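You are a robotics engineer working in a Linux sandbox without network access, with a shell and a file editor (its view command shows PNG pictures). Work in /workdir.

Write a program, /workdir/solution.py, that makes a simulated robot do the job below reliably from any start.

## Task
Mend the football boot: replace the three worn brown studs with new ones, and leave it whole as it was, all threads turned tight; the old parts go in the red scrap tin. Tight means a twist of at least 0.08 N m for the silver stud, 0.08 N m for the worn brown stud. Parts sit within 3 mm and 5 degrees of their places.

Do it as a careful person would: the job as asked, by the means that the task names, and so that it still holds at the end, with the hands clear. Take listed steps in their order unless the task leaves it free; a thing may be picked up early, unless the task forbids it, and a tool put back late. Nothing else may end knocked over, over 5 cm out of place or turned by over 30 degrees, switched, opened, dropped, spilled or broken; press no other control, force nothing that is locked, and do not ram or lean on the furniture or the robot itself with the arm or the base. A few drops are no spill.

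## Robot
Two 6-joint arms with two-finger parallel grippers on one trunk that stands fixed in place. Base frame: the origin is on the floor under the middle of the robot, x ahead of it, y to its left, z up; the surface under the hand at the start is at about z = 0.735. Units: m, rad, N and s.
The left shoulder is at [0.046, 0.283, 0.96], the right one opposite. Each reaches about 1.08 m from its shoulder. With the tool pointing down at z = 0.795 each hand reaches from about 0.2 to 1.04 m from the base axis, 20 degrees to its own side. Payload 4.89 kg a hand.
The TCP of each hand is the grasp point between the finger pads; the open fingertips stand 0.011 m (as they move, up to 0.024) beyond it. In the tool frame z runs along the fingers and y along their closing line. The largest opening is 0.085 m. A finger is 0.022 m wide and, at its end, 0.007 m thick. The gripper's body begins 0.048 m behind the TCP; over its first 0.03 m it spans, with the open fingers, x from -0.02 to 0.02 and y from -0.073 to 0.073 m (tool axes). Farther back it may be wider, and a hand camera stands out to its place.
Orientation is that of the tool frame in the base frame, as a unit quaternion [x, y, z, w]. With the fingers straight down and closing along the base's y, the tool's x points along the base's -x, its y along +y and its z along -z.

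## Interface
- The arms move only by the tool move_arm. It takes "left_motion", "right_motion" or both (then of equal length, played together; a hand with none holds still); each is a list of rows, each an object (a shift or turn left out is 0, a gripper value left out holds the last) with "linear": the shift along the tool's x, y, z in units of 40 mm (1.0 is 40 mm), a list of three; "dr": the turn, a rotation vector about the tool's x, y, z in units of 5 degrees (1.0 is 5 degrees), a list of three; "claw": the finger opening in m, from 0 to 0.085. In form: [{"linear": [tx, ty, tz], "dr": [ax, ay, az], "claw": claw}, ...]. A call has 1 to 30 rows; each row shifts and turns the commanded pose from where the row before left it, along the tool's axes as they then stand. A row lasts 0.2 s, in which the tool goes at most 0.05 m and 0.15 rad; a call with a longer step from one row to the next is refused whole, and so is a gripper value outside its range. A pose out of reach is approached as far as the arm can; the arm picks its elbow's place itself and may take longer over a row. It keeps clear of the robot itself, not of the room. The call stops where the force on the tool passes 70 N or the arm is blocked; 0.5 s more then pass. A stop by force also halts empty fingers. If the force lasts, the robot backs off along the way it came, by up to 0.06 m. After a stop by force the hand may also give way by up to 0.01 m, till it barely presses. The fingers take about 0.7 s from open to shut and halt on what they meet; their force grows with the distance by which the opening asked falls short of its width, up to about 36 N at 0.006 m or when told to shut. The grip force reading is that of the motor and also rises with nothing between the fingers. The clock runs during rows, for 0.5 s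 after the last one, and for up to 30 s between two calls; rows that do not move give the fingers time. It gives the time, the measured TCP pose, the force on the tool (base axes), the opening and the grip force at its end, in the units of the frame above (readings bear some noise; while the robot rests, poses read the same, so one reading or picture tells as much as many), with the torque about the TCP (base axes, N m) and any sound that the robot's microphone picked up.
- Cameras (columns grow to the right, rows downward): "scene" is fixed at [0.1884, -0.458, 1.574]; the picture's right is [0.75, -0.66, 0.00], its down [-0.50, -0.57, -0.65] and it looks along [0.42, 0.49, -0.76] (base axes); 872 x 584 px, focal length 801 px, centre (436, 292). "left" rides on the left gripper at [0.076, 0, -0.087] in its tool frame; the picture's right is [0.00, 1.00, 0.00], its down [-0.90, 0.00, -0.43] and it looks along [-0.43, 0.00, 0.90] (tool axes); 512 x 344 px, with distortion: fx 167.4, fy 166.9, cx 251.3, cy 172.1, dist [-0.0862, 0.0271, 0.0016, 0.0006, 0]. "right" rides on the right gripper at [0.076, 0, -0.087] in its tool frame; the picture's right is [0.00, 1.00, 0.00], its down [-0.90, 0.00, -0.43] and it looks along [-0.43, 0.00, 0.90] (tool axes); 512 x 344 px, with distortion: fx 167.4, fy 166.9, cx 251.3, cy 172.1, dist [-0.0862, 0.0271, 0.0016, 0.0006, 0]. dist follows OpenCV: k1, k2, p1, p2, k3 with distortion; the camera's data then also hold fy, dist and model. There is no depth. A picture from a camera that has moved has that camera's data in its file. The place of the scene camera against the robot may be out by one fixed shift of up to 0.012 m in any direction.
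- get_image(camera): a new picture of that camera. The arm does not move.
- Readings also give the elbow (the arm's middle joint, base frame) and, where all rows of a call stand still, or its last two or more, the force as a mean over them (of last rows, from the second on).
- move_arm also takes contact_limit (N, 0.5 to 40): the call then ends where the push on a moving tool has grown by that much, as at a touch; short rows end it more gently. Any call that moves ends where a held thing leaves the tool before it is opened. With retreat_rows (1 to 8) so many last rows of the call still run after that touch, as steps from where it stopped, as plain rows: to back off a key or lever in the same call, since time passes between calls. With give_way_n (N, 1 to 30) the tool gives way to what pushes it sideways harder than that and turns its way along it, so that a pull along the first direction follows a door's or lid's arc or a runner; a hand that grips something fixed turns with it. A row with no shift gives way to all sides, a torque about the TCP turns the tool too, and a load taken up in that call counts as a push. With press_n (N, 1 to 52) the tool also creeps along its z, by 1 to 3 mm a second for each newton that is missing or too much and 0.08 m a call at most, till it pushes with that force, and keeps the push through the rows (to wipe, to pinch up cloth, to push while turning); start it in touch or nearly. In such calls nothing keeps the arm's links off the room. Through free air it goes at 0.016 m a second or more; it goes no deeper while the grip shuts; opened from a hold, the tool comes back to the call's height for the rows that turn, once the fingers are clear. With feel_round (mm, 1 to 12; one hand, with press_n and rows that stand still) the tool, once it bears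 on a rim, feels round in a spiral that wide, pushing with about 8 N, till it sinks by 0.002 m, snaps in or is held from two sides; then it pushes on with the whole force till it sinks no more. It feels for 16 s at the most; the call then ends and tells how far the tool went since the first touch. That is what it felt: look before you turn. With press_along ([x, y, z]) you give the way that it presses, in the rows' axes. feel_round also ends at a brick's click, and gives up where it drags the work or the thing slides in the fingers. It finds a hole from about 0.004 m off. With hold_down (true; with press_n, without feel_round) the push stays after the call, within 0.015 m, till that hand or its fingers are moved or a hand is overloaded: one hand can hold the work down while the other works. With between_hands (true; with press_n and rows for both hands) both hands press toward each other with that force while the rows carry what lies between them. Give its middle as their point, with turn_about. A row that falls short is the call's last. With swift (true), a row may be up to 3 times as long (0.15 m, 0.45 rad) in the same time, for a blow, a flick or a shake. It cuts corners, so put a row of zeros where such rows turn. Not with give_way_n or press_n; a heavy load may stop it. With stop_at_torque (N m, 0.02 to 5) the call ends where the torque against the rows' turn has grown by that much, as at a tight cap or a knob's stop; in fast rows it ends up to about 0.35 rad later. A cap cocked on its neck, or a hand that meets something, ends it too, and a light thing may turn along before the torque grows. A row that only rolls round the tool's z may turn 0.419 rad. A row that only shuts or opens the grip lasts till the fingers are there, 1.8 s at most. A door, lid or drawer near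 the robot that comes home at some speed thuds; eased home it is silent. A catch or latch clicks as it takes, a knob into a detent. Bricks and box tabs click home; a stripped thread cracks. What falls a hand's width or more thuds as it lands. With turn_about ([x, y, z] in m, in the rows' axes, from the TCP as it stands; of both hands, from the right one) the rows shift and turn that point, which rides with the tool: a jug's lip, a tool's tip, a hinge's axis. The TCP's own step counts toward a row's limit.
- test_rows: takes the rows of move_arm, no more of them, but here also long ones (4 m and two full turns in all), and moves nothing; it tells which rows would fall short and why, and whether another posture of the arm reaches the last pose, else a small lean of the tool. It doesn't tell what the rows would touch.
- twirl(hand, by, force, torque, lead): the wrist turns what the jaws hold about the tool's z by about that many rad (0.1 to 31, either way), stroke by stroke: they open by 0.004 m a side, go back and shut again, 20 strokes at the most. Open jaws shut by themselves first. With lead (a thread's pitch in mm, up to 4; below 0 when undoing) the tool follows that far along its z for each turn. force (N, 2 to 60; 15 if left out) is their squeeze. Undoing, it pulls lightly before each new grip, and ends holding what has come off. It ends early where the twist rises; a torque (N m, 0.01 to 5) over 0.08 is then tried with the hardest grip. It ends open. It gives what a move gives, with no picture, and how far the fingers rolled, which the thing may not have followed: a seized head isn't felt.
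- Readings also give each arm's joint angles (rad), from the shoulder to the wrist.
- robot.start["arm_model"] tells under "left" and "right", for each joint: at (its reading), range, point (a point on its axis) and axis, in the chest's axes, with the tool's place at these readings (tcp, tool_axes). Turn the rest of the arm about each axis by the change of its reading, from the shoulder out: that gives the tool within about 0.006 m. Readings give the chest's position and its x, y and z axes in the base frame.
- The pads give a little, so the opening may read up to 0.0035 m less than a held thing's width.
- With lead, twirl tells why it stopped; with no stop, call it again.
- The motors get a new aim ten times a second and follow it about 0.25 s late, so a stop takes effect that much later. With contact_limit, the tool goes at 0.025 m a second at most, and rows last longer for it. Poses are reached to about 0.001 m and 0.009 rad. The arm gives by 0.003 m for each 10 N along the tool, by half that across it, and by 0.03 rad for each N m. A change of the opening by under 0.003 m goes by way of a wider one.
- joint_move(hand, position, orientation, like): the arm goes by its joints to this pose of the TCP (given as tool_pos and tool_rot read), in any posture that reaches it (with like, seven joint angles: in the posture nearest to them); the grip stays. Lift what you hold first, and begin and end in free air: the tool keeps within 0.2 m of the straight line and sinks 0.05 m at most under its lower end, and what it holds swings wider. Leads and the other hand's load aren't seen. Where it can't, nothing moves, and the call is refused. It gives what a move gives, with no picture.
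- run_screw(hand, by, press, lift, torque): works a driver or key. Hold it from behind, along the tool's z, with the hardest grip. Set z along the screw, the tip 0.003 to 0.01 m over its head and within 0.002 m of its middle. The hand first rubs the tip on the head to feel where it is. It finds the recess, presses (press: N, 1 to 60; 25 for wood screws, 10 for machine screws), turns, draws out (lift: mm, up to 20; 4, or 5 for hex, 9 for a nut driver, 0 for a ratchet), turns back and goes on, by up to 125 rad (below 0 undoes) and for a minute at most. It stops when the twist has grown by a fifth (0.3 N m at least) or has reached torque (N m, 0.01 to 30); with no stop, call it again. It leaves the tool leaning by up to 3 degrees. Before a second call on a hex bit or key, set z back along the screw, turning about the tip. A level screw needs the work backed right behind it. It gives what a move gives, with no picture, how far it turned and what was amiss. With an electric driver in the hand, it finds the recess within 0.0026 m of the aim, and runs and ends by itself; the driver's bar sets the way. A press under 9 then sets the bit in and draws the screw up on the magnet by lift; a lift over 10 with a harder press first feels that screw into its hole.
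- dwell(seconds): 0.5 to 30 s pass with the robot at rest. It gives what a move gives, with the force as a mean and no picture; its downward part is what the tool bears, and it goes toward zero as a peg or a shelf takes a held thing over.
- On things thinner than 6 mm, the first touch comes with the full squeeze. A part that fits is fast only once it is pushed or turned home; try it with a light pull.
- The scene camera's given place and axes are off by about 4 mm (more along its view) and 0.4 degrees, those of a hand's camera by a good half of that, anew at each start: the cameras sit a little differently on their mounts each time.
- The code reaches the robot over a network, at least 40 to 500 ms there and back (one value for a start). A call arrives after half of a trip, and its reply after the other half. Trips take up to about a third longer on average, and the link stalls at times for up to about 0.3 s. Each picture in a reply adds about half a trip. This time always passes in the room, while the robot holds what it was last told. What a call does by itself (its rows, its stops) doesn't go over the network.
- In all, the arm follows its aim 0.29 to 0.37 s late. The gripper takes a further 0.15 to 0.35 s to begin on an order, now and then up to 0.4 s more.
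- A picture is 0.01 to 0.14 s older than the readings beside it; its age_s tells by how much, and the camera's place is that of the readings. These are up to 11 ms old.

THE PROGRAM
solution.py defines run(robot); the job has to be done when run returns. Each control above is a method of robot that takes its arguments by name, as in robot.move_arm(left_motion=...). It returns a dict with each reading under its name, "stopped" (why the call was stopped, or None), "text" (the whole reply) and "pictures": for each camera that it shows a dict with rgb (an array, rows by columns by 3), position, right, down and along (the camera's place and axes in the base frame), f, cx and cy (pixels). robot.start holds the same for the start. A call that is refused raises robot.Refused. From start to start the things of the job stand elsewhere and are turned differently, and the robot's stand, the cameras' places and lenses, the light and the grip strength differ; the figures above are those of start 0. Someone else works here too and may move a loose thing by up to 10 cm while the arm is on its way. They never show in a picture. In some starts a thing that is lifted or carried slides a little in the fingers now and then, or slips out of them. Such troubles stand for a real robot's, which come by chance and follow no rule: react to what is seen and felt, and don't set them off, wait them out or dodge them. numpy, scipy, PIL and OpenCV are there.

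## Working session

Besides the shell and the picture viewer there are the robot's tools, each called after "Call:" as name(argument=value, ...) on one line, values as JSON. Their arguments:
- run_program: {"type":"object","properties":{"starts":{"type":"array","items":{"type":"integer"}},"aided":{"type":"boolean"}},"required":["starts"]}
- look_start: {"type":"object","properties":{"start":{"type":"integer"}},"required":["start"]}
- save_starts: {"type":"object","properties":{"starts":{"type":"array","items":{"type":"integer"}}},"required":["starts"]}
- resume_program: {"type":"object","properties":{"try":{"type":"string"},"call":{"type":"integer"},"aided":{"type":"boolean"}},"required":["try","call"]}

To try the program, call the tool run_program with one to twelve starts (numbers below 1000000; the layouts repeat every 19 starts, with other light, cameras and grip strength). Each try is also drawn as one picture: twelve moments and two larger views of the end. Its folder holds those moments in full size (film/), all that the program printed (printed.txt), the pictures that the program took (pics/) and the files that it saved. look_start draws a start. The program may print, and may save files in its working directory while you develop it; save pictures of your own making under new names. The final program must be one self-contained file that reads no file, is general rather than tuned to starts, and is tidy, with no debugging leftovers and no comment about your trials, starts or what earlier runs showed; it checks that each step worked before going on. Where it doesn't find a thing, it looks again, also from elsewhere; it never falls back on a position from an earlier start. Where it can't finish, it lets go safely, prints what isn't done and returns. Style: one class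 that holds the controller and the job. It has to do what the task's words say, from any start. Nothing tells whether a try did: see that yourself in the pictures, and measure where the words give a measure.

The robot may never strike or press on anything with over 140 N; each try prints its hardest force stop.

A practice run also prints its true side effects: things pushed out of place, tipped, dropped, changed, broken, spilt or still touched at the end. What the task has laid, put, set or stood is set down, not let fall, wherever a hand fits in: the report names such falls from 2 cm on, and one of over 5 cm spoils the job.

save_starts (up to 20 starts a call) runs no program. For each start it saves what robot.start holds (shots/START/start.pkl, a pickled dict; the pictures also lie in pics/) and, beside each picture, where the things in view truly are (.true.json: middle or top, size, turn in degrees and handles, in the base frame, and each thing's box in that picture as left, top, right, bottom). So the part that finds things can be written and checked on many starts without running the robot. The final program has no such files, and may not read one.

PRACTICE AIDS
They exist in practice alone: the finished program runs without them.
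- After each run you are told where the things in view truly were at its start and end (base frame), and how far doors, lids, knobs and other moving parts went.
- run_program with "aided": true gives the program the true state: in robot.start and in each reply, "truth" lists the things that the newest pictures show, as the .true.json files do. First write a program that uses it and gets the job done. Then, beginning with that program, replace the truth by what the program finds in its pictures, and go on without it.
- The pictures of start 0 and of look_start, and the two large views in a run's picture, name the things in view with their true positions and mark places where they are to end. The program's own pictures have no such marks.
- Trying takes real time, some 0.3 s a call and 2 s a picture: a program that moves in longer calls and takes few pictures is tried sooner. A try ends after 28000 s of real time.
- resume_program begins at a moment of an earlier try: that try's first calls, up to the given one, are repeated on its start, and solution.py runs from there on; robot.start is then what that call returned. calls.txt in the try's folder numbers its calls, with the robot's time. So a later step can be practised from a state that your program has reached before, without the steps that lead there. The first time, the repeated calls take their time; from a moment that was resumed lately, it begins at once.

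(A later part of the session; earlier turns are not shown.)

View /workdir/dev/m.png

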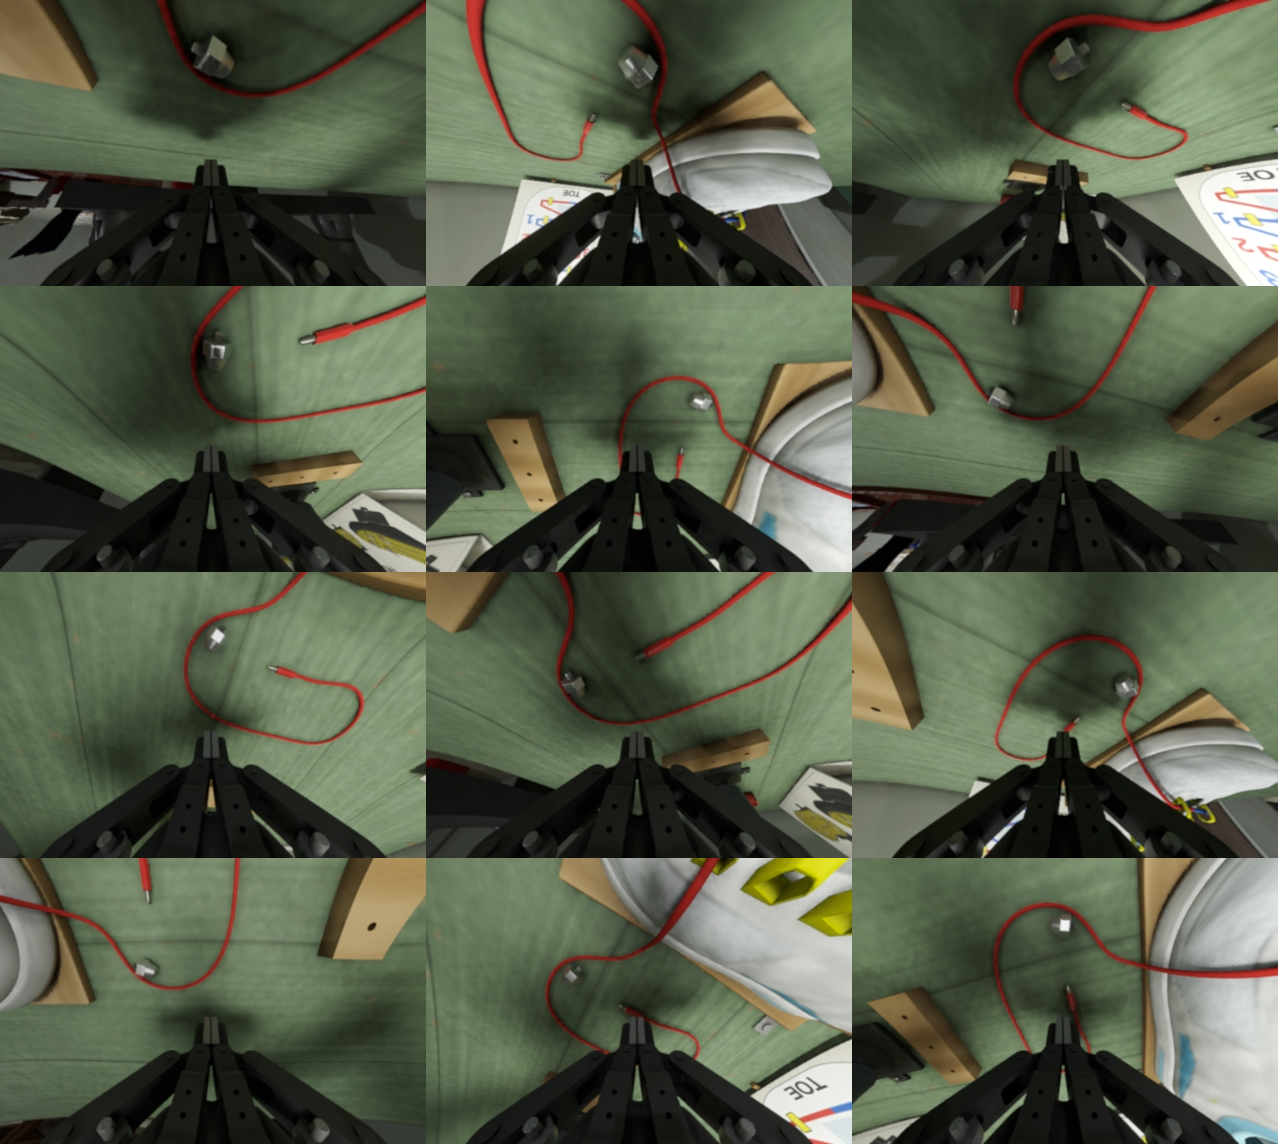

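Call:
run_program(starts=[312,313,314,315,316,317,318,319,320,321,322,323])

```text
start 312: the program ran to its end; ended at 1196 s after 608 calls; force stops 0; side effects: none; picture: runs/036_start312/film.png
truly, at the start (base frame, m): silver stud middle [0.664, 0.017, 0.746], turned 36.0 degrees; silver stud middle [0.599, 0.048, 0.853], turned -90.0 degrees; silver stud middle [0.549, -0.074, 0.853], turned -90.0 degrees; silver stud middle [0.557, 0.214, 0.746], turned -126.0 degrees; silver stud middle [0.499, -0.035, 0.746], turned 162.0 degrees; silver stud middle [0.606, -0.13, 0.853], turned -90.0 degrees; worn brown stud middle [0.557, 0.048, 0.849], turned -90.0 degrees; worn brown stud middle [0.607, -0.074, 0.849], turned -90.0 degrees; worn brown stud middle [0.556, -0.13, 0.849], turned -90.0 degrees; scrap tin top [0.578, -0.263, 0.739], turned -90.0 degrees; leaflet middle [0.861, -0.206, 0.868], turned -96.0 degrees; red scrap tin middle [0.578, -0.263, 0.749], turned -90.0 degrees; stud holder middle [0.578, 0.142, 0.745], turned -90.0 degrees; red lace middle [0.57, 0.312, 0.745]; red lace tip middle [0.565, 0.322, 0.738], turned -91.0 degrees
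truly, at the end (base frame, m): silver stud middle [0.607, -0.074, 0.853], turned -151.0 degrees; silver stud middle [0.599, 0.048, 0.853], turned -90.0 degrees; silver stud middle [0.549, -0.074, 0.853], turned -90.0 degrees; silver stud middle [0.556, -0.13, 0.853], turned -133.0 degrees; silver stud middle [0.557, 0.048, 0.853], turned -179.0 degrees; silver stud middle [0.606, -0.13, 0.853], turned -90.0 degrees; worn brown stud middle [0.584, -0.265, 0.747], turned 45.0 degrees; worn brown stud middle [0.553, -0.262, 0.747], turned 0.0 degrees; worn brown stud middle [0.607, -0.267, 0.747], turned -60.0 degrees; scrap tin top [0.578, -0.263, 0.739], turned -90.0 degrees; red scrap tin middle [0.578, -0.263, 0.749], turned -90.0 degrees; leaflet middle [0.861, -0.206, 0.868], turned -96.0 degrees; stud holder middle [0.578, 0.142, 0.745], turned -90.0 degrees

start 313: the program ran to its end; ended at 1184 s after 630 calls; force stops 0; side effects: none; picture: runs/036_start313/film.png
truly, at the start (base frame, m): silver stud middle [0.478, -0.085, 0.746], turned -36.0 degrees; silver stud middle [0.599, 0.048, 0.853], turned -90.0 degrees; silver stud middle [0.549, -0.074, 0.853], turned -90.0 degrees; silver stud middle [0.503, 0.178, 0.746], turned -162.0 degrees; silver stud middle [0.66, 0.041, 0.746], turned -53.0 degrees; silver stud middle [0.606, -0.13, 0.853], turned -90.0 degrees; worn brown stud middle [0.557, 0.048, 0.849], turned -90.0 degrees; worn brown stud middle [0.607, -0.074, 0.849], turned -90.0 degrees; worn brown stud middle [0.556, -0.13, 0.849], turned -90.0 degrees; scrap tin top [0.578, -0.263, 0.739], turned -90.0 degrees; stud holder middle [0.578, 0.142, 0.745], turned -90.0 degrees; red lace middle [0.57, 0.312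, 0.745]; red lace tip middle [0.565, 0.322, 0.738], turned -91.0 degrees; red scrap tin middle [0.578, -0.263, 0.749], turned -90.0 degrees; leaflet middle [0.833, -0.099, 0.868], turned -104.0 degrees
truly, at the end (base frame, m): silver stud middle [0.557, 0.048, 0.853], turned 122.0 degrees; silver stud middle [0.599, 0.048, 0.853], turned -90.0 degrees; silver stud middle [0.549, -0.074, 0.853], turned -90.0 degrees; silver stud middle [0.607, -0.074, 0.853], turned -129.0 degrees; silver stud middle [0.556, -0.13, 0.853], turned 107.0 degrees; silver stud middle [0.606, -0.13, 0.853], turned -90.0 degrees; worn brown stud middle [0.584, -0.263, 0.747], turned 45.0 degrees; worn brown stud middle [0.554, -0.261, 0.747], turned 0.0 degrees; worn brown stud middle [0.607, -0.26, 0.747], turned 0.0 degrees; scrap tin top [0.578, -0.263, 0.739], turned -90.0 degrees; red scrap tin middle [0.578, -0.263, 0.749], turned -90.0 degrees; leaflet middle [0.833, -0.099, 0.868], turned -104.0 degrees; stud holder middle [0.578, 0.142, 0.745], turned -90.0 degrees

start 314: the program ran to its end; ended at 1337 s after 607 calls; force stops 0; side effects: none; picture: runs/036_start314/film.png
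truly, at the start (base frame, m): silver stud middle [0.67, 0.109, 0.746], turned -147.0 degrees; silver stud middle [0.599, 0.048, 0.853], turned -90.0 degrees; silver stud middle [0.549, -0.074, 0.853], turned -90.0 degrees; silver stud middle [0.69, 0.159, 0.746], turned 13.0 degrees; silver stud middle [0.516, 0.098, 0.746], turned -79.0 degrees; silver stud middle [0.606, -0.13, 0.853], turned -90.0 degrees; worn brown stud middle [0.557, 0.048, 0.849], turned -90.0 degrees; worn brown stud middle [0.607, -0.074, 0.849], turned -90.0 degrees; worn brown stud middle [0.556, -0.13, 0.849], turned -90.0 degrees; scrap tin top [0.578, -0.263, 0.739], turned -90.0 degrees; stud holder middle [0.578, 0.142, 0.745], turned -90.0 degrees; red lace middle [0.569, 0.312, 0.745]; red lace tip middle [0.565, 0.322, 0.738], turned -91.0 degrees; red scrap tin middle [0.578, -0.263, 0.749], turned -90.0 degrees; leaflet middle [0.851, -0.094, 0.868], turned -98.0 degrees
truly, at the end (base frame, m): silver stud middle [0.607, -0.074, 0.853], turned -129.0 degrees; silver stud middle [0.599, 0.048, 0.853], turned -90.0 degrees; silver stud middle [0.549, -0.074, 0.853], turned -90.0 degrees; silver stud middle [0.556, -0.13, 0.853], turned -12.0 degrees; silver stud middle [0.557, 0.048, 0.853], turned 2.0 degrees; silver stud middle [0.606, -0.13, 0.853], turned -90.0 degrees; worn brown stud middle [0.584, -0.263, 0.747], turned 45.0 degrees; worn brown stud middle [0.553, -0.26, 0.747], turned 0.0 degrees; worn brown stud middle [0.609, -0.265, 0.747], turned 0.0 degrees; scrap tin top [0.578, -0.263, 0.739], turned -90.0 degrees; red scrap tin middle [0.578, -0.263, 0.749], turned -90.0 degrees; leaflet middle [0.851, -0.094, 0.868], turned -98.0 degrees; stud holder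 middle [0.578, 0.142, 0.745], turned -90.0 degrees

start 315: the program ran to its end; ended at 1359 s after 634 calls; force stops 0; side effects: none; picture: runs/036_start315/film.png
truly, at the start (base frame, m): silver stud middle [0.686, -0.05, 0.746], turned 17.0 degrees; silver stud middle [0.599, 0.048, 0.853], turned -90.0 degrees; silver stud middle [0.549, -0.074, 0.853], turned -90.0 degrees; silver stud middle [0.484, 0.126, 0.746], turned 23.0 degrees; silver stud middle [0.458, -0.053, 0.746], turned -85.0 degrees; silver stud middle [0.606, -0.13, 0.853], turned -90.0 degrees; worn brown stud middle [0.557, 0.048, 0.849], turned -90.0 degrees; worn brown stud middle [0.607, -0.074, 0.849], turned -90.0 degrees; worn brown stud middle [0.556, -0.13, 0.849], turned -90.0 degrees; scrap tin top [0.578, -0.263, 0.739], turned -90.0 degrees; stud holder middle [0.578, 0.142, 0.745], turned -90.0 degrees; red scrap tin middle [0.578, -0.263, 0.749], turned -90.0 degrees; red lace middle [0.57, 0.312, 0.745]; red lace tip middle [0.565, 0.322, 0.738], turned -91.0 degrees
truly, at the end (base frame, m): silver stud middle [0.556, -0.13, 0.853], turned -14.0 degrees; silver stud middle [0.599, 0.048, 0.853], turned -90.0 degrees; silver stud middle [0.549, -0.074, 0.853], turned -90.0 degrees; silver stud middle [0.557, 0.048, 0.853], turned 2.0 degrees; silver stud middle [0.607, -0.074, 0.853], turned 50.0 degrees; silver stud middle [0.606, -0.13, 0.853], turned -90.0 degrees; worn brown stud middle [0.583, -0.262, 0.747], turned 45.0 degrees; worn brown stud middle [0.55, -0.26, 0.747], turned 0.0 degrees; worn brown stud middle [0.608, -0.264, 0.747], turned 0.0 degrees; scrap tin top [0.578, -0.263, 0.739], turned -90.0 degrees; red scrap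 tin middle [0.578, -0.263, 0.749], turned -90.0 degrees; leaflet middle [0.844, -0.099, 0.868], turned -98.0 degrees; stud holder middle [0.578, 0.142, 0.745], turned -90.0 degrees

start 316: the program ran to its end; ended at 1250 s after 668 calls; force stops 0; side effects: none; picture: runs/036_start316/film.png
truly, at the start (base frame, m): silver stud middle [0.721, -0.085, 0.746], turned 131.0 degrees; silver stud middle [0.849, 0.048, 0.853], turned -90.0 degrees; silver stud middle [0.799, -0.074, 0.853], turned -90.0 degrees; silver stud middle [0.908, -0.066, 0.746], turned 132.0 degrees; silver stud middle [0.758, 0.164, 0.746], turned 85.0 degrees; silver stud middle [0.856, -0.13, 0.853], turned -90.0 degrees; worn brown stud middle [0.807, 0.048, 0.849], turned -90.0 degrees; worn brown stud middle [0.857, -0.074, 0.849], turned -90.0 degrees; worn brown stud middle [0.806, -0.13, 0.849], turned -90.0 degrees; scrap tin top [0.845, -0.209, 0.739], turned 71.0 degrees; stud holder middle [0.758, 0.125, 0.745], turned -53.0 degrees; red lace middle [0.819, 0.313, 0.745]
truly, at the end (base frame, m): silver stud middle [0.807, 0.048, 0.853], turned -66.0 degrees; silver stud middle [0.849, 0.048, 0.853], turned -90.0 degrees; silver stud middle [0.799, -0.074, 0.853], turned -90.0 degrees; silver stud middle [0.806, -0.13, 0.853], turned -77.0 degrees; silver stud middle [0.857, -0.074, 0.853], turned 121.0 degrees; silver stud middle [0.856, -0.13, 0.853], turned -90.0 degrees; worn brown stud middle [0.862, -0.211, 0.746], turned 57.0 degrees; worn brown stud middle [0.816, -0.214, 0.747], turned 74.0 degrees; worn brown stud middle [0.855, -0.234, 0.747], turned 75.0 degrees; scrap tin top [0.845, -0.209, 0.739], turned 71.0 degrees; red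 scrap tin middle [0.845, -0.209, 0.749], turned 71.0 degrees; leaflet middle [1.097, -0.119, 0.868], turned -94.0 degrees; stud holder middle [0.758, 0.125, 0.745], turned -53.0 degrees

start 317: the program ran to its end; ended at 1404 s after 677 calls; force stops 0; side effects: none; picture: runs/036_start317/film.png
truly, at the start (base frame, m): silver stud middle [0.64, 0.219, 0.746], turned -112.0 degrees; silver stud middle [0.749, 0.048, 0.853], turned -90.0 degrees; silver stud middle [0.699, -0.074, 0.853], turned -90.0 degrees; silver stud middle [0.67, 0.094, 0.743], turned 156.0 degrees; silver stud middle [0.839, -0.14, 0.746], turned -7.0 degrees; silver stud middle [0.756, -0.13, 0.853], turned -90.0 degrees; worn brown stud middle [0.707, 0.048, 0.849], turned -90.0 degrees; worn brown stud middle [0.757, -0.074, 0.849], turned -90.0 degrees; worn brown stud middle [0.706, -0.13, 0.849], turned -90.0 degrees; scrap tin top [0.619, -0.124, 0.739], turned 134.0 degrees; red scrap tin middle [0.619, -0.124, 0.749], turned 134.0 degrees; red lace middle [0.72, 0.312, 0.745]; stud holder middle [0.728, 0.142, 0.745], turned -90.0 degrees; red lace tip middle [0.715, 0.322, 0.738], turned -91.0 degrees
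truly, at the end (base frame, m): silver stud middle [0.706, -0.13, 0.853], turned -137.0 degrees; silver stud middle [0.749, 0.048, 0.853], turned -90.0 degrees; silver stud middle [0.699, -0.074, 0.853], turned -90.0 degrees; silver stud middle [0.707, 0.048, 0.853], turned -64.0 degrees; silver stud middle [0.757, -0.074, 0.853], turned -13.0 degrees; silver stud middle [0.756, -0.13, 0.853], turned -90.0 degrees; worn brown stud middle [0.614, -0.129, 0.747], turned 90.0 degrees; worn brown stud middle [0.637, -0.108, 0.747], turned 30.0 degrees; worn brown stud middle [0.597, -0.146, 0.747], turned 45.0 degrees; scrap tin top [0.619, -0.124, 0.739], turned 134.0 degrees; red scrap tin middle [0.619, -0.124, 0.749], turned 134.0 degrees; leaflet middle [1.024, -0.131, 0.868], turned -89.0 degrees; stud holder middle [0.728, 0.142, 0.745], turned -90.0 degrees

start 318: the program ran to its end; ended at 1268 s after 630 calls; force stops 0; side effects: none; picture: runs/036_start318/film.png
truly, at the start (base frame, m): silver stud middle [0.642, -0.117, 0.746], turned 126.0 degrees; silver stud middle [0.749, 0.048, 0.853], turned -90.0 degrees; silver stud middle [0.699, -0.074, 0.853], turned -90.0 degrees; silver stud middle [0.794, 0.095, 0.746], turned 28.0 degrees; silver stud middle [0.611, -0.062, 0.746], turned 31.0 degrees; silver stud middle [0.756, -0.13, 0.853], turned -90.0 degrees; worn brown stud middle [0.707, 0.048, 0.849], turned -90.0 degrees; worn brown stud middle [0.757, -0.074, 0.849], turned -90.0 degrees; worn brown stud middle [0.706, -0.13, 0.849], turned -90.0 degrees; scrap tin top [0.726, -0.216, 0.739], turned 51.0 degrees; red scrap tin middle [0.726, -0.216, 0.749], turned 51.0 degrees; stud holder middle [0.728, 0.142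, 0.745], turned -90.0 degrees
truly, at the end (base frame, m): silver stud middle [0.707, 0.048, 0.853], turned -64.0 degrees; silver stud middle [0.749, 0.048, 0.853], turned -90.0 degrees; silver stud middle [0.699, -0.074, 0.853], turned -90.0 degrees; silver stud middle [0.706, -0.13, 0.853], turned 103.0 degrees; silver stud middle [0.757, -0.074, 0.853], turned 167.0 degrees; silver stud middle [0.756, -0.13, 0.853], turned -90.0 degrees; worn brown stud middle [0.733, -0.219, 0.747], turned 15.0 degrees; worn brown stud middle [0.708, -0.219, 0.747], turned 60.0 degrees; worn brown stud middle [0.75, -0.233, 0.747], turned 135.0 degrees; scrap tin top [0.726, -0.216, 0.739], turned 52.0 degrees; red scrap tin middle [0.726, -0.216, 0.749], turned 52.0 degrees; leaflet middle [0.968, -0.085, 0.868], turned -86.0 degrees; stud holder middle [0.728, 0.142, 0.745], turned -90.0 degrees

start 319: the program ran to its end; ended at 1367 s after 634 calls; force stops 0; side effects: none; picture: runs/036_start319/film.png
truly, at the start (base frame, m): silver stud middle [0.585, -0.181, 0.746], turned 123.0 degrees; silver stud middle [0.699, -0.052, 0.853], turned -90.0 degrees; silver stud middle [0.649, -0.174, 0.853], turned -90.0 degrees; silver stud middle [0.775, 0.123, 0.746], turned 158.0 degrees; silver stud middle [0.757, -0.016, 0.746], turned -94.0 degrees; silver stud middle [0.706, -0.23, 0.853], turned -90.0 degrees; worn brown stud middle [0.657, -0.052, 0.849], turned -90.0 degrees; worn brown stud middle [0.707, -0.174, 0.849], turned -90.0 degrees; worn brown stud middle [0.656, -0.23, 0.849], turned -90.0 degrees; scrap tin top [0.68, -0.291, 0.739], turned -142.0 degrees; stud holder middle [0.678, 0.042, 0.745], turned -90.0 degrees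; red lace middle [0.67, 0.213, 0.745]; red lace tip middle [0.665, 0.222, 0.738], turned -91.0 degrees; red scrap tin middle [0.68, -0.291, 0.749], turned -142.0 degrees
truly, at the end (base frame, m): silver stud middle [0.707, -0.174, 0.853], turned -80.0 degrees; silver stud middle [0.699, -0.052, 0.853], turned -90.0 degrees; silver stud middle [0.649, -0.174, 0.853], turned -90.0 degrees; silver stud middle [0.656, -0.23, 0.853], turned -24.0 degrees; silver stud middle [0.657, -0.052, 0.853], turned 68.0 degrees; silver stud middle [0.706, -0.23, 0.853], turned -90.0 degrees; worn brown stud middle [0.705, -0.317, 0.746], turned 113.0 degrees; worn brown stud middle [0.681, -0.309, 0.746], turned 59.0 degrees; worn brown stud middle [0.655, -0.287, 0.746], turned 62.0 degrees; scrap tin top [0.681, -0.291, 0.739], turned -142.0 degrees; red scrap tin middle [0.681, -0.291, 0.749], turned -142.0 degrees; leaflet middle [0.923, -0.113, 0.868], turned -86.0 degrees; stud holder middle [0.678, 0.042, 0.745], turned -90.0 degrees

start 320: the program ran to its end; ended at 1383 s after 709 calls; force stops 0; side effects: none; picture: runs/036_start320/film.png
truly, at the start (base frame, m): silver stud middle [0.614, -0.003, 0.746], turned -155.0 degrees; silver stud middle [0.599, -0.152, 0.853], turned -90.0 degrees; silver stud middle [0.549, -0.274, 0.853], turned -90.0 degrees; silver stud middle [0.673, -0.005, 0.746], turned 129.0 degrees; silver stud middle [0.597, -0.097, 0.746], turned -4.0 degrees; silver stud middle [0.606, -0.33, 0.853], turned -90.0 degrees; worn brown stud middle [0.557, -0.152, 0.849], turned -90.0 degrees; worn brown stud middle [0.607, -0.274, 0.849], turned -90.0 degrees; worn brown stud middle [0.556, -0.33, 0.849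], turned -90.0 degrees; scrap tin top [0.482, -0.322, 0.739], turned -156.0 degrees; red lace middle [0.57, 0.112, 0.745]; red lace tip middle [0.565, 0.122, 0.738], turned -91.0 degrees; red scrap tin middle [0.482, -0.322, 0.749], turned -156.0 degrees; stud holder middle [0.578, -0.058, 0.745], turned -90.0 degrees; lacing chart middle [0.888, 0.252, 0.87], turned -90.0 degrees
truly, at the end (base frame, m): silver stud middle [0.557, -0.152, 0.853], turned -76.0 degrees; silver stud middle [0.599, -0.152, 0.853], turned -90.0 degrees; silver stud middle [0.549, -0.274, 0.853], turned -90.0 degrees; silver stud middle [0.556, -0.33, 0.853], turned -95.0 degrees; silver stud middle [0.607, -0.274, 0.853], turned 32.0 degrees; silver stud middle [0.606, -0.33, 0.853], turned -90.0 degrees; worn brown stud middle [0.474, -0.334, 0.746], turned -29.0 degrees; worn brown stud middle [0.486, -0.304, 0.746], turned 43.0 degrees; worn brown stud middle [0.501, -0.332, 0.747], turned 30.0 degrees; scrap tin top [0.482, -0.322, 0.739], turned -156.0 degrees; red scrap tin middle [0.482, -0.322, 0.749], turned -156.0 degrees; leaflet middle [0.823, -0.268, 0.868], turned -77.0 degrees; stud holder middle [0.578, -0.058, 0.745], turned -90.0 degrees

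start 321: the program ran to its end; ended at 1277 s after 653 calls; force stops 0; side effects: none; picture: runs/036_start321/film.png
truly, at the start (base frame, m): silver stud middle [0.742, 0.099, 0.746], turned -134.0 degrees; silver stud middle [0.799, 0.048, 0.853], turned -90.0 degrees; silver stud middle [0.749, -0.074, 0.853], turned -90.0 degrees; silver stud middle [0.883, -0.028, 0.746], turned -107.0 degrees; silver stud middle [0.654, 0.035, 0.746], turned -47.0 degrees; silver stud middle [0.806, -0.13, 0.853], turned -90.0 degrees; worn brown stud middle [0.757, 0.048, 0.849], turned -90.0 degrees; worn brown stud middle [0.807, -0.074, 0.849], turned -90.0 degrees; worn brown stud middle [0.756, -0.13, 0.849], turned -90.0 degrees; scrap tin top [0.775, -0.207, 0.739], turned 125.0 degrees; red scrap tin middle [0.775, -0.207, 0.749], turned 125.0 degrees
truly, at the end (base frame, m): silver stud middle [0.807, -0.074, 0.853], turned -134.0 degrees; silver stud middle [0.799, 0.048, 0.853], turned -90.0 degrees; silver stud middle [0.749, -0.074, 0.853], turned -90.0 degrees; silver stud middle [0.756, -0.13, 0.853], turned -136.0 degrees; silver stud middle [0.757, 0.048, 0.853], turned -6.0 degrees; silver stud middle [0.806, -0.13, 0.853], turned -90.0 degrees; worn brown stud middle [0.751, -0.211, 0.747], turned 83.0 degrees; worn brown stud middle [0.791, -0.212, 0.746], turned 104.0 degrees; worn brown stud middle [0.773, -0.197, 0.746], turned 88.0 degrees; scrap tin top [0.778, -0.208, 0.739], turned 125.0 degrees; red scrap tin middle [0.778, -0.208, 0.749], turned 125.0 degrees; leaflet middle [1.039, -0.081, 0.868], turned -81.0 degrees; stud holder middle [0.778, 0.142, 0.745], turned -90.0 degrees
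Looking again, since a silver stud is not where it was seen.

start 322: the program ran to its end; ended at 1336 s after 691 calls; force stops 0; side effects: none; picture: runs/036_start322/film.png
truly, at the start (base frame, m): silver stud middle [0.73, -0.044, 0.746], turned -44.0 degrees; silver stud middle [0.649, -0.002, 0.853], turned -90.0 degrees; silver stud middle [0.599, -0.124, 0.853], turned -90.0 degrees; silver stud middle [0.749, -0.132, 0.746], turned -89.0 degrees; silver stud middle [0.618, 0.146, 0.746], turned -131.0 degrees; silver stud middle [0.656, -0.18, 0.853], turned -90.0 degrees; worn brown stud middle [0.607, -0.002, 0.849], turned -90.0 degrees; worn brown stud middle [0.657, -0.124, 0.849], turned -90.0 degrees; worn brown stud middle [0.606, -0.18, 0.849], turned -90.0 degrees; scrap tin top [0.651, -0.254, 0.739], turned 95.0 degrees; red scrap tin middle [0.651, -0.254, 0.749], turned 95.0 degrees; leaflet middle [0.893, -0.275, 0.868], turned -88.0 degrees; stud holder middle [0.628, 0.092, 0.745], turned -90.0 degrees; red lace middle [0.62, 0.263, 0.745]; red lace tip middle [0.615, 0.272, 0.738], turned -91.0 degrees
truly, at the end (base frame, m): silver stud middle [0.606, -0.18, 0.853], turned 100.0 degrees; silver stud middle [0.649, -0.002, 0.853], turned -90.0 degrees; silver stud middle [0.599, -0.124, 0.853], turned -90.0 degrees; silver stud middle [0.607, -0.002, 0.853], turned -124.0 degrees; silver stud middle [0.657, -0.124, 0.853], turned 104.0 degrees; silver stud middle [0.656, -0.18, 0.853], turned -90.0 degrees; worn brown stud middle [0.679, -0.254, 0.747], turned 103.0 degrees; worn brown stud middle [0.645, -0.272, 0.746], turned 94.0 degrees; worn brown stud middle [0.648, -0.249, 0.746], turned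 92.0 degrees; scrap tin top [0.651, -0.254, 0.739], turned 95.0 degrees; red scrap tin middle [0.651, -0.254, 0.749], turned 95.0 degrees; leaflet middle [0.893, -0.275, 0.868], turned -88.0 degrees; stud holder middle [0.628, 0.092, 0.745], turned -90.0 degrees
Looking again, since the fingers did not close on a stud.
Looking again, since a silver stud is not where it was seen.

start 323: the program ran to its end; ended at 1223 s after 662 calls; force stops 0; side effects: none; picture: runs/036_start323/film.png
truly, at the start (base frame, m): silver stud middle [0.519, 0.054, 0.746], turned -129.0 degrees; silver stud middle [0.599, 0.048, 0.853], turned -90.0 degrees; silver stud middle [0.549, -0.074, 0.853], turned -90.0 degrees; silver stud middle [0.599, 0.106, 0.746], turned -164.0 degrees; silver stud middle [0.669, -0.163, 0.746], turned -68.0 degrees; silver stud middle [0.606, -0.13, 0.853], turned -90.0 degrees; worn brown stud middle [0.557, 0.048, 0.849], turned -90.0 degrees; worn brown stud middle [0.607, -0.074, 0.849], turned -90.0 degrees; worn brown stud middle [0.556, -0.13, 0.849], turned -90.0 degrees; scrap tin top [0.578, -0.263, 0.739], turned -90.0 degrees; red scrap tin middle [0.578, -0.263, 0.749], turned -90.0 degrees; stud holder middle [0.578, 0.142, 0.745], turned -90.0 degrees; red lace middle [0.57, 0.312, 0.745]; red lace tip middle [0.565, 0.322, 0.738], turned -91.0 degrees; leaflet middle [0.841, -0.08, 0.868], turned -100.0 degrees
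truly, at the end (base frame, m): silver stud middle [0.607, -0.074, 0.853], turned -130.0 degrees; silver stud middle [0.599, 0.048, 0.853], turned -90.0 degrees; silver stud middle [0.549, -0.074, 0.853], turned -90.0 degrees; silver stud middle [0.556, -0.13, 0.853], turned -133.0 degrees; silver stud middle [0.557, 0.048, 0.853], turned -59.0 degrees; silver stud middle [0.606, -0.13, 0.853], turned -90.0 degrees; worn brown stud middle [0.583, -0.263, 0.747], turned 45.0 degrees; worn brown stud middle [0.553, -0.26, 0.747], turned 0.0 degrees; worn brown stud middle [0.607, -0.265, 0.747], turned 0.0 degrees; scrap tin top [0.578, -0.263, 0.739], turned -90.0 degrees; red scrap tin middle [0.578, -0.263, 0.749], turned -90.0 degrees; leaflet middle [0.841, -0.08, 0.868], turned -100.0 degrees; stud holder middle [0.578, 0.142, 0.745], turned -90.0 degrees
```

View /workdir/runs/036_start322/film.png

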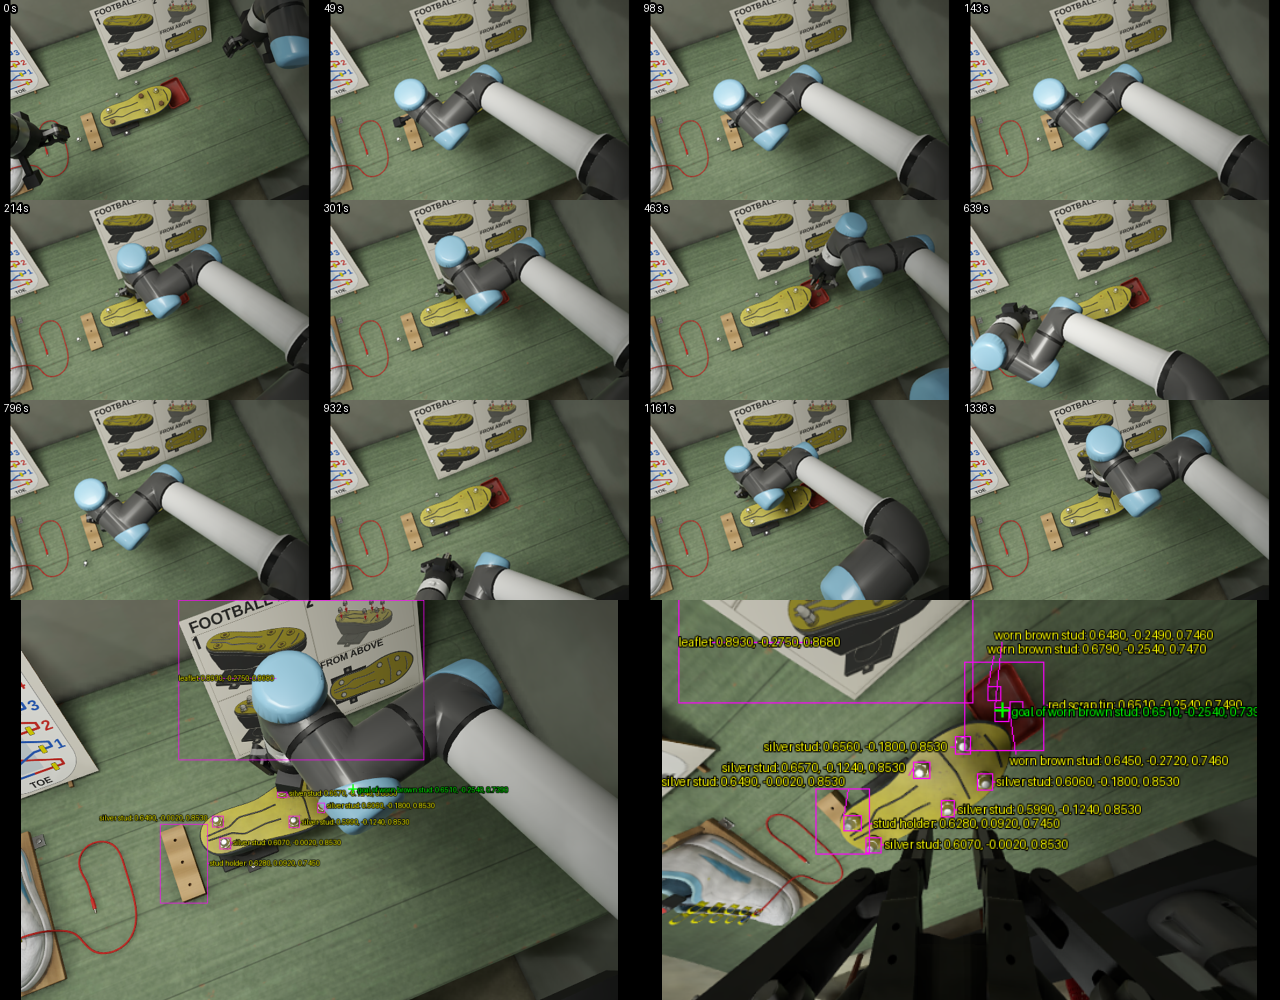

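```bash
cd /workdir; cmp solution.py runs/036_start323/solution.py && cmp solution.py runs/035_start300/solution.py && echo same file; grep -nE "open\(|pickle|truth|import " solution.py; cat runs/03[56]_*/printed.txt | sort | uniq -c; grep -l slipped runs/03[56]_*/printed.txt; grep -l "not where" runs/03[56]_*/printed.txt
```

```text
same file
2:from types import SimpleNamespace as Record
4:import cv2
5:import numpy as np
6:from scipy import ndimage, optimize, spatial
7:from scipy.spatial.transform import Rotation
      5 Looking again, since a silver stud is not where it was seen.
      4 Looking again, since the fingers did not close on a stud.
      2 Looking again, since the fingers met something on their way to a stud.
      3 Looking again, since the stud slipped out of the fingers.
      1 Looking again, since there is no room to take a silver stud.
runs/035_start303/printed.txt
runs/035_start307/printed.txt
runs/035_start303/printed.txt
runs/035_start304/printed.txt
runs/035_start311/printed.txt
runs/036_start321/printed.txt
runs/036_start322/printed.txt
```

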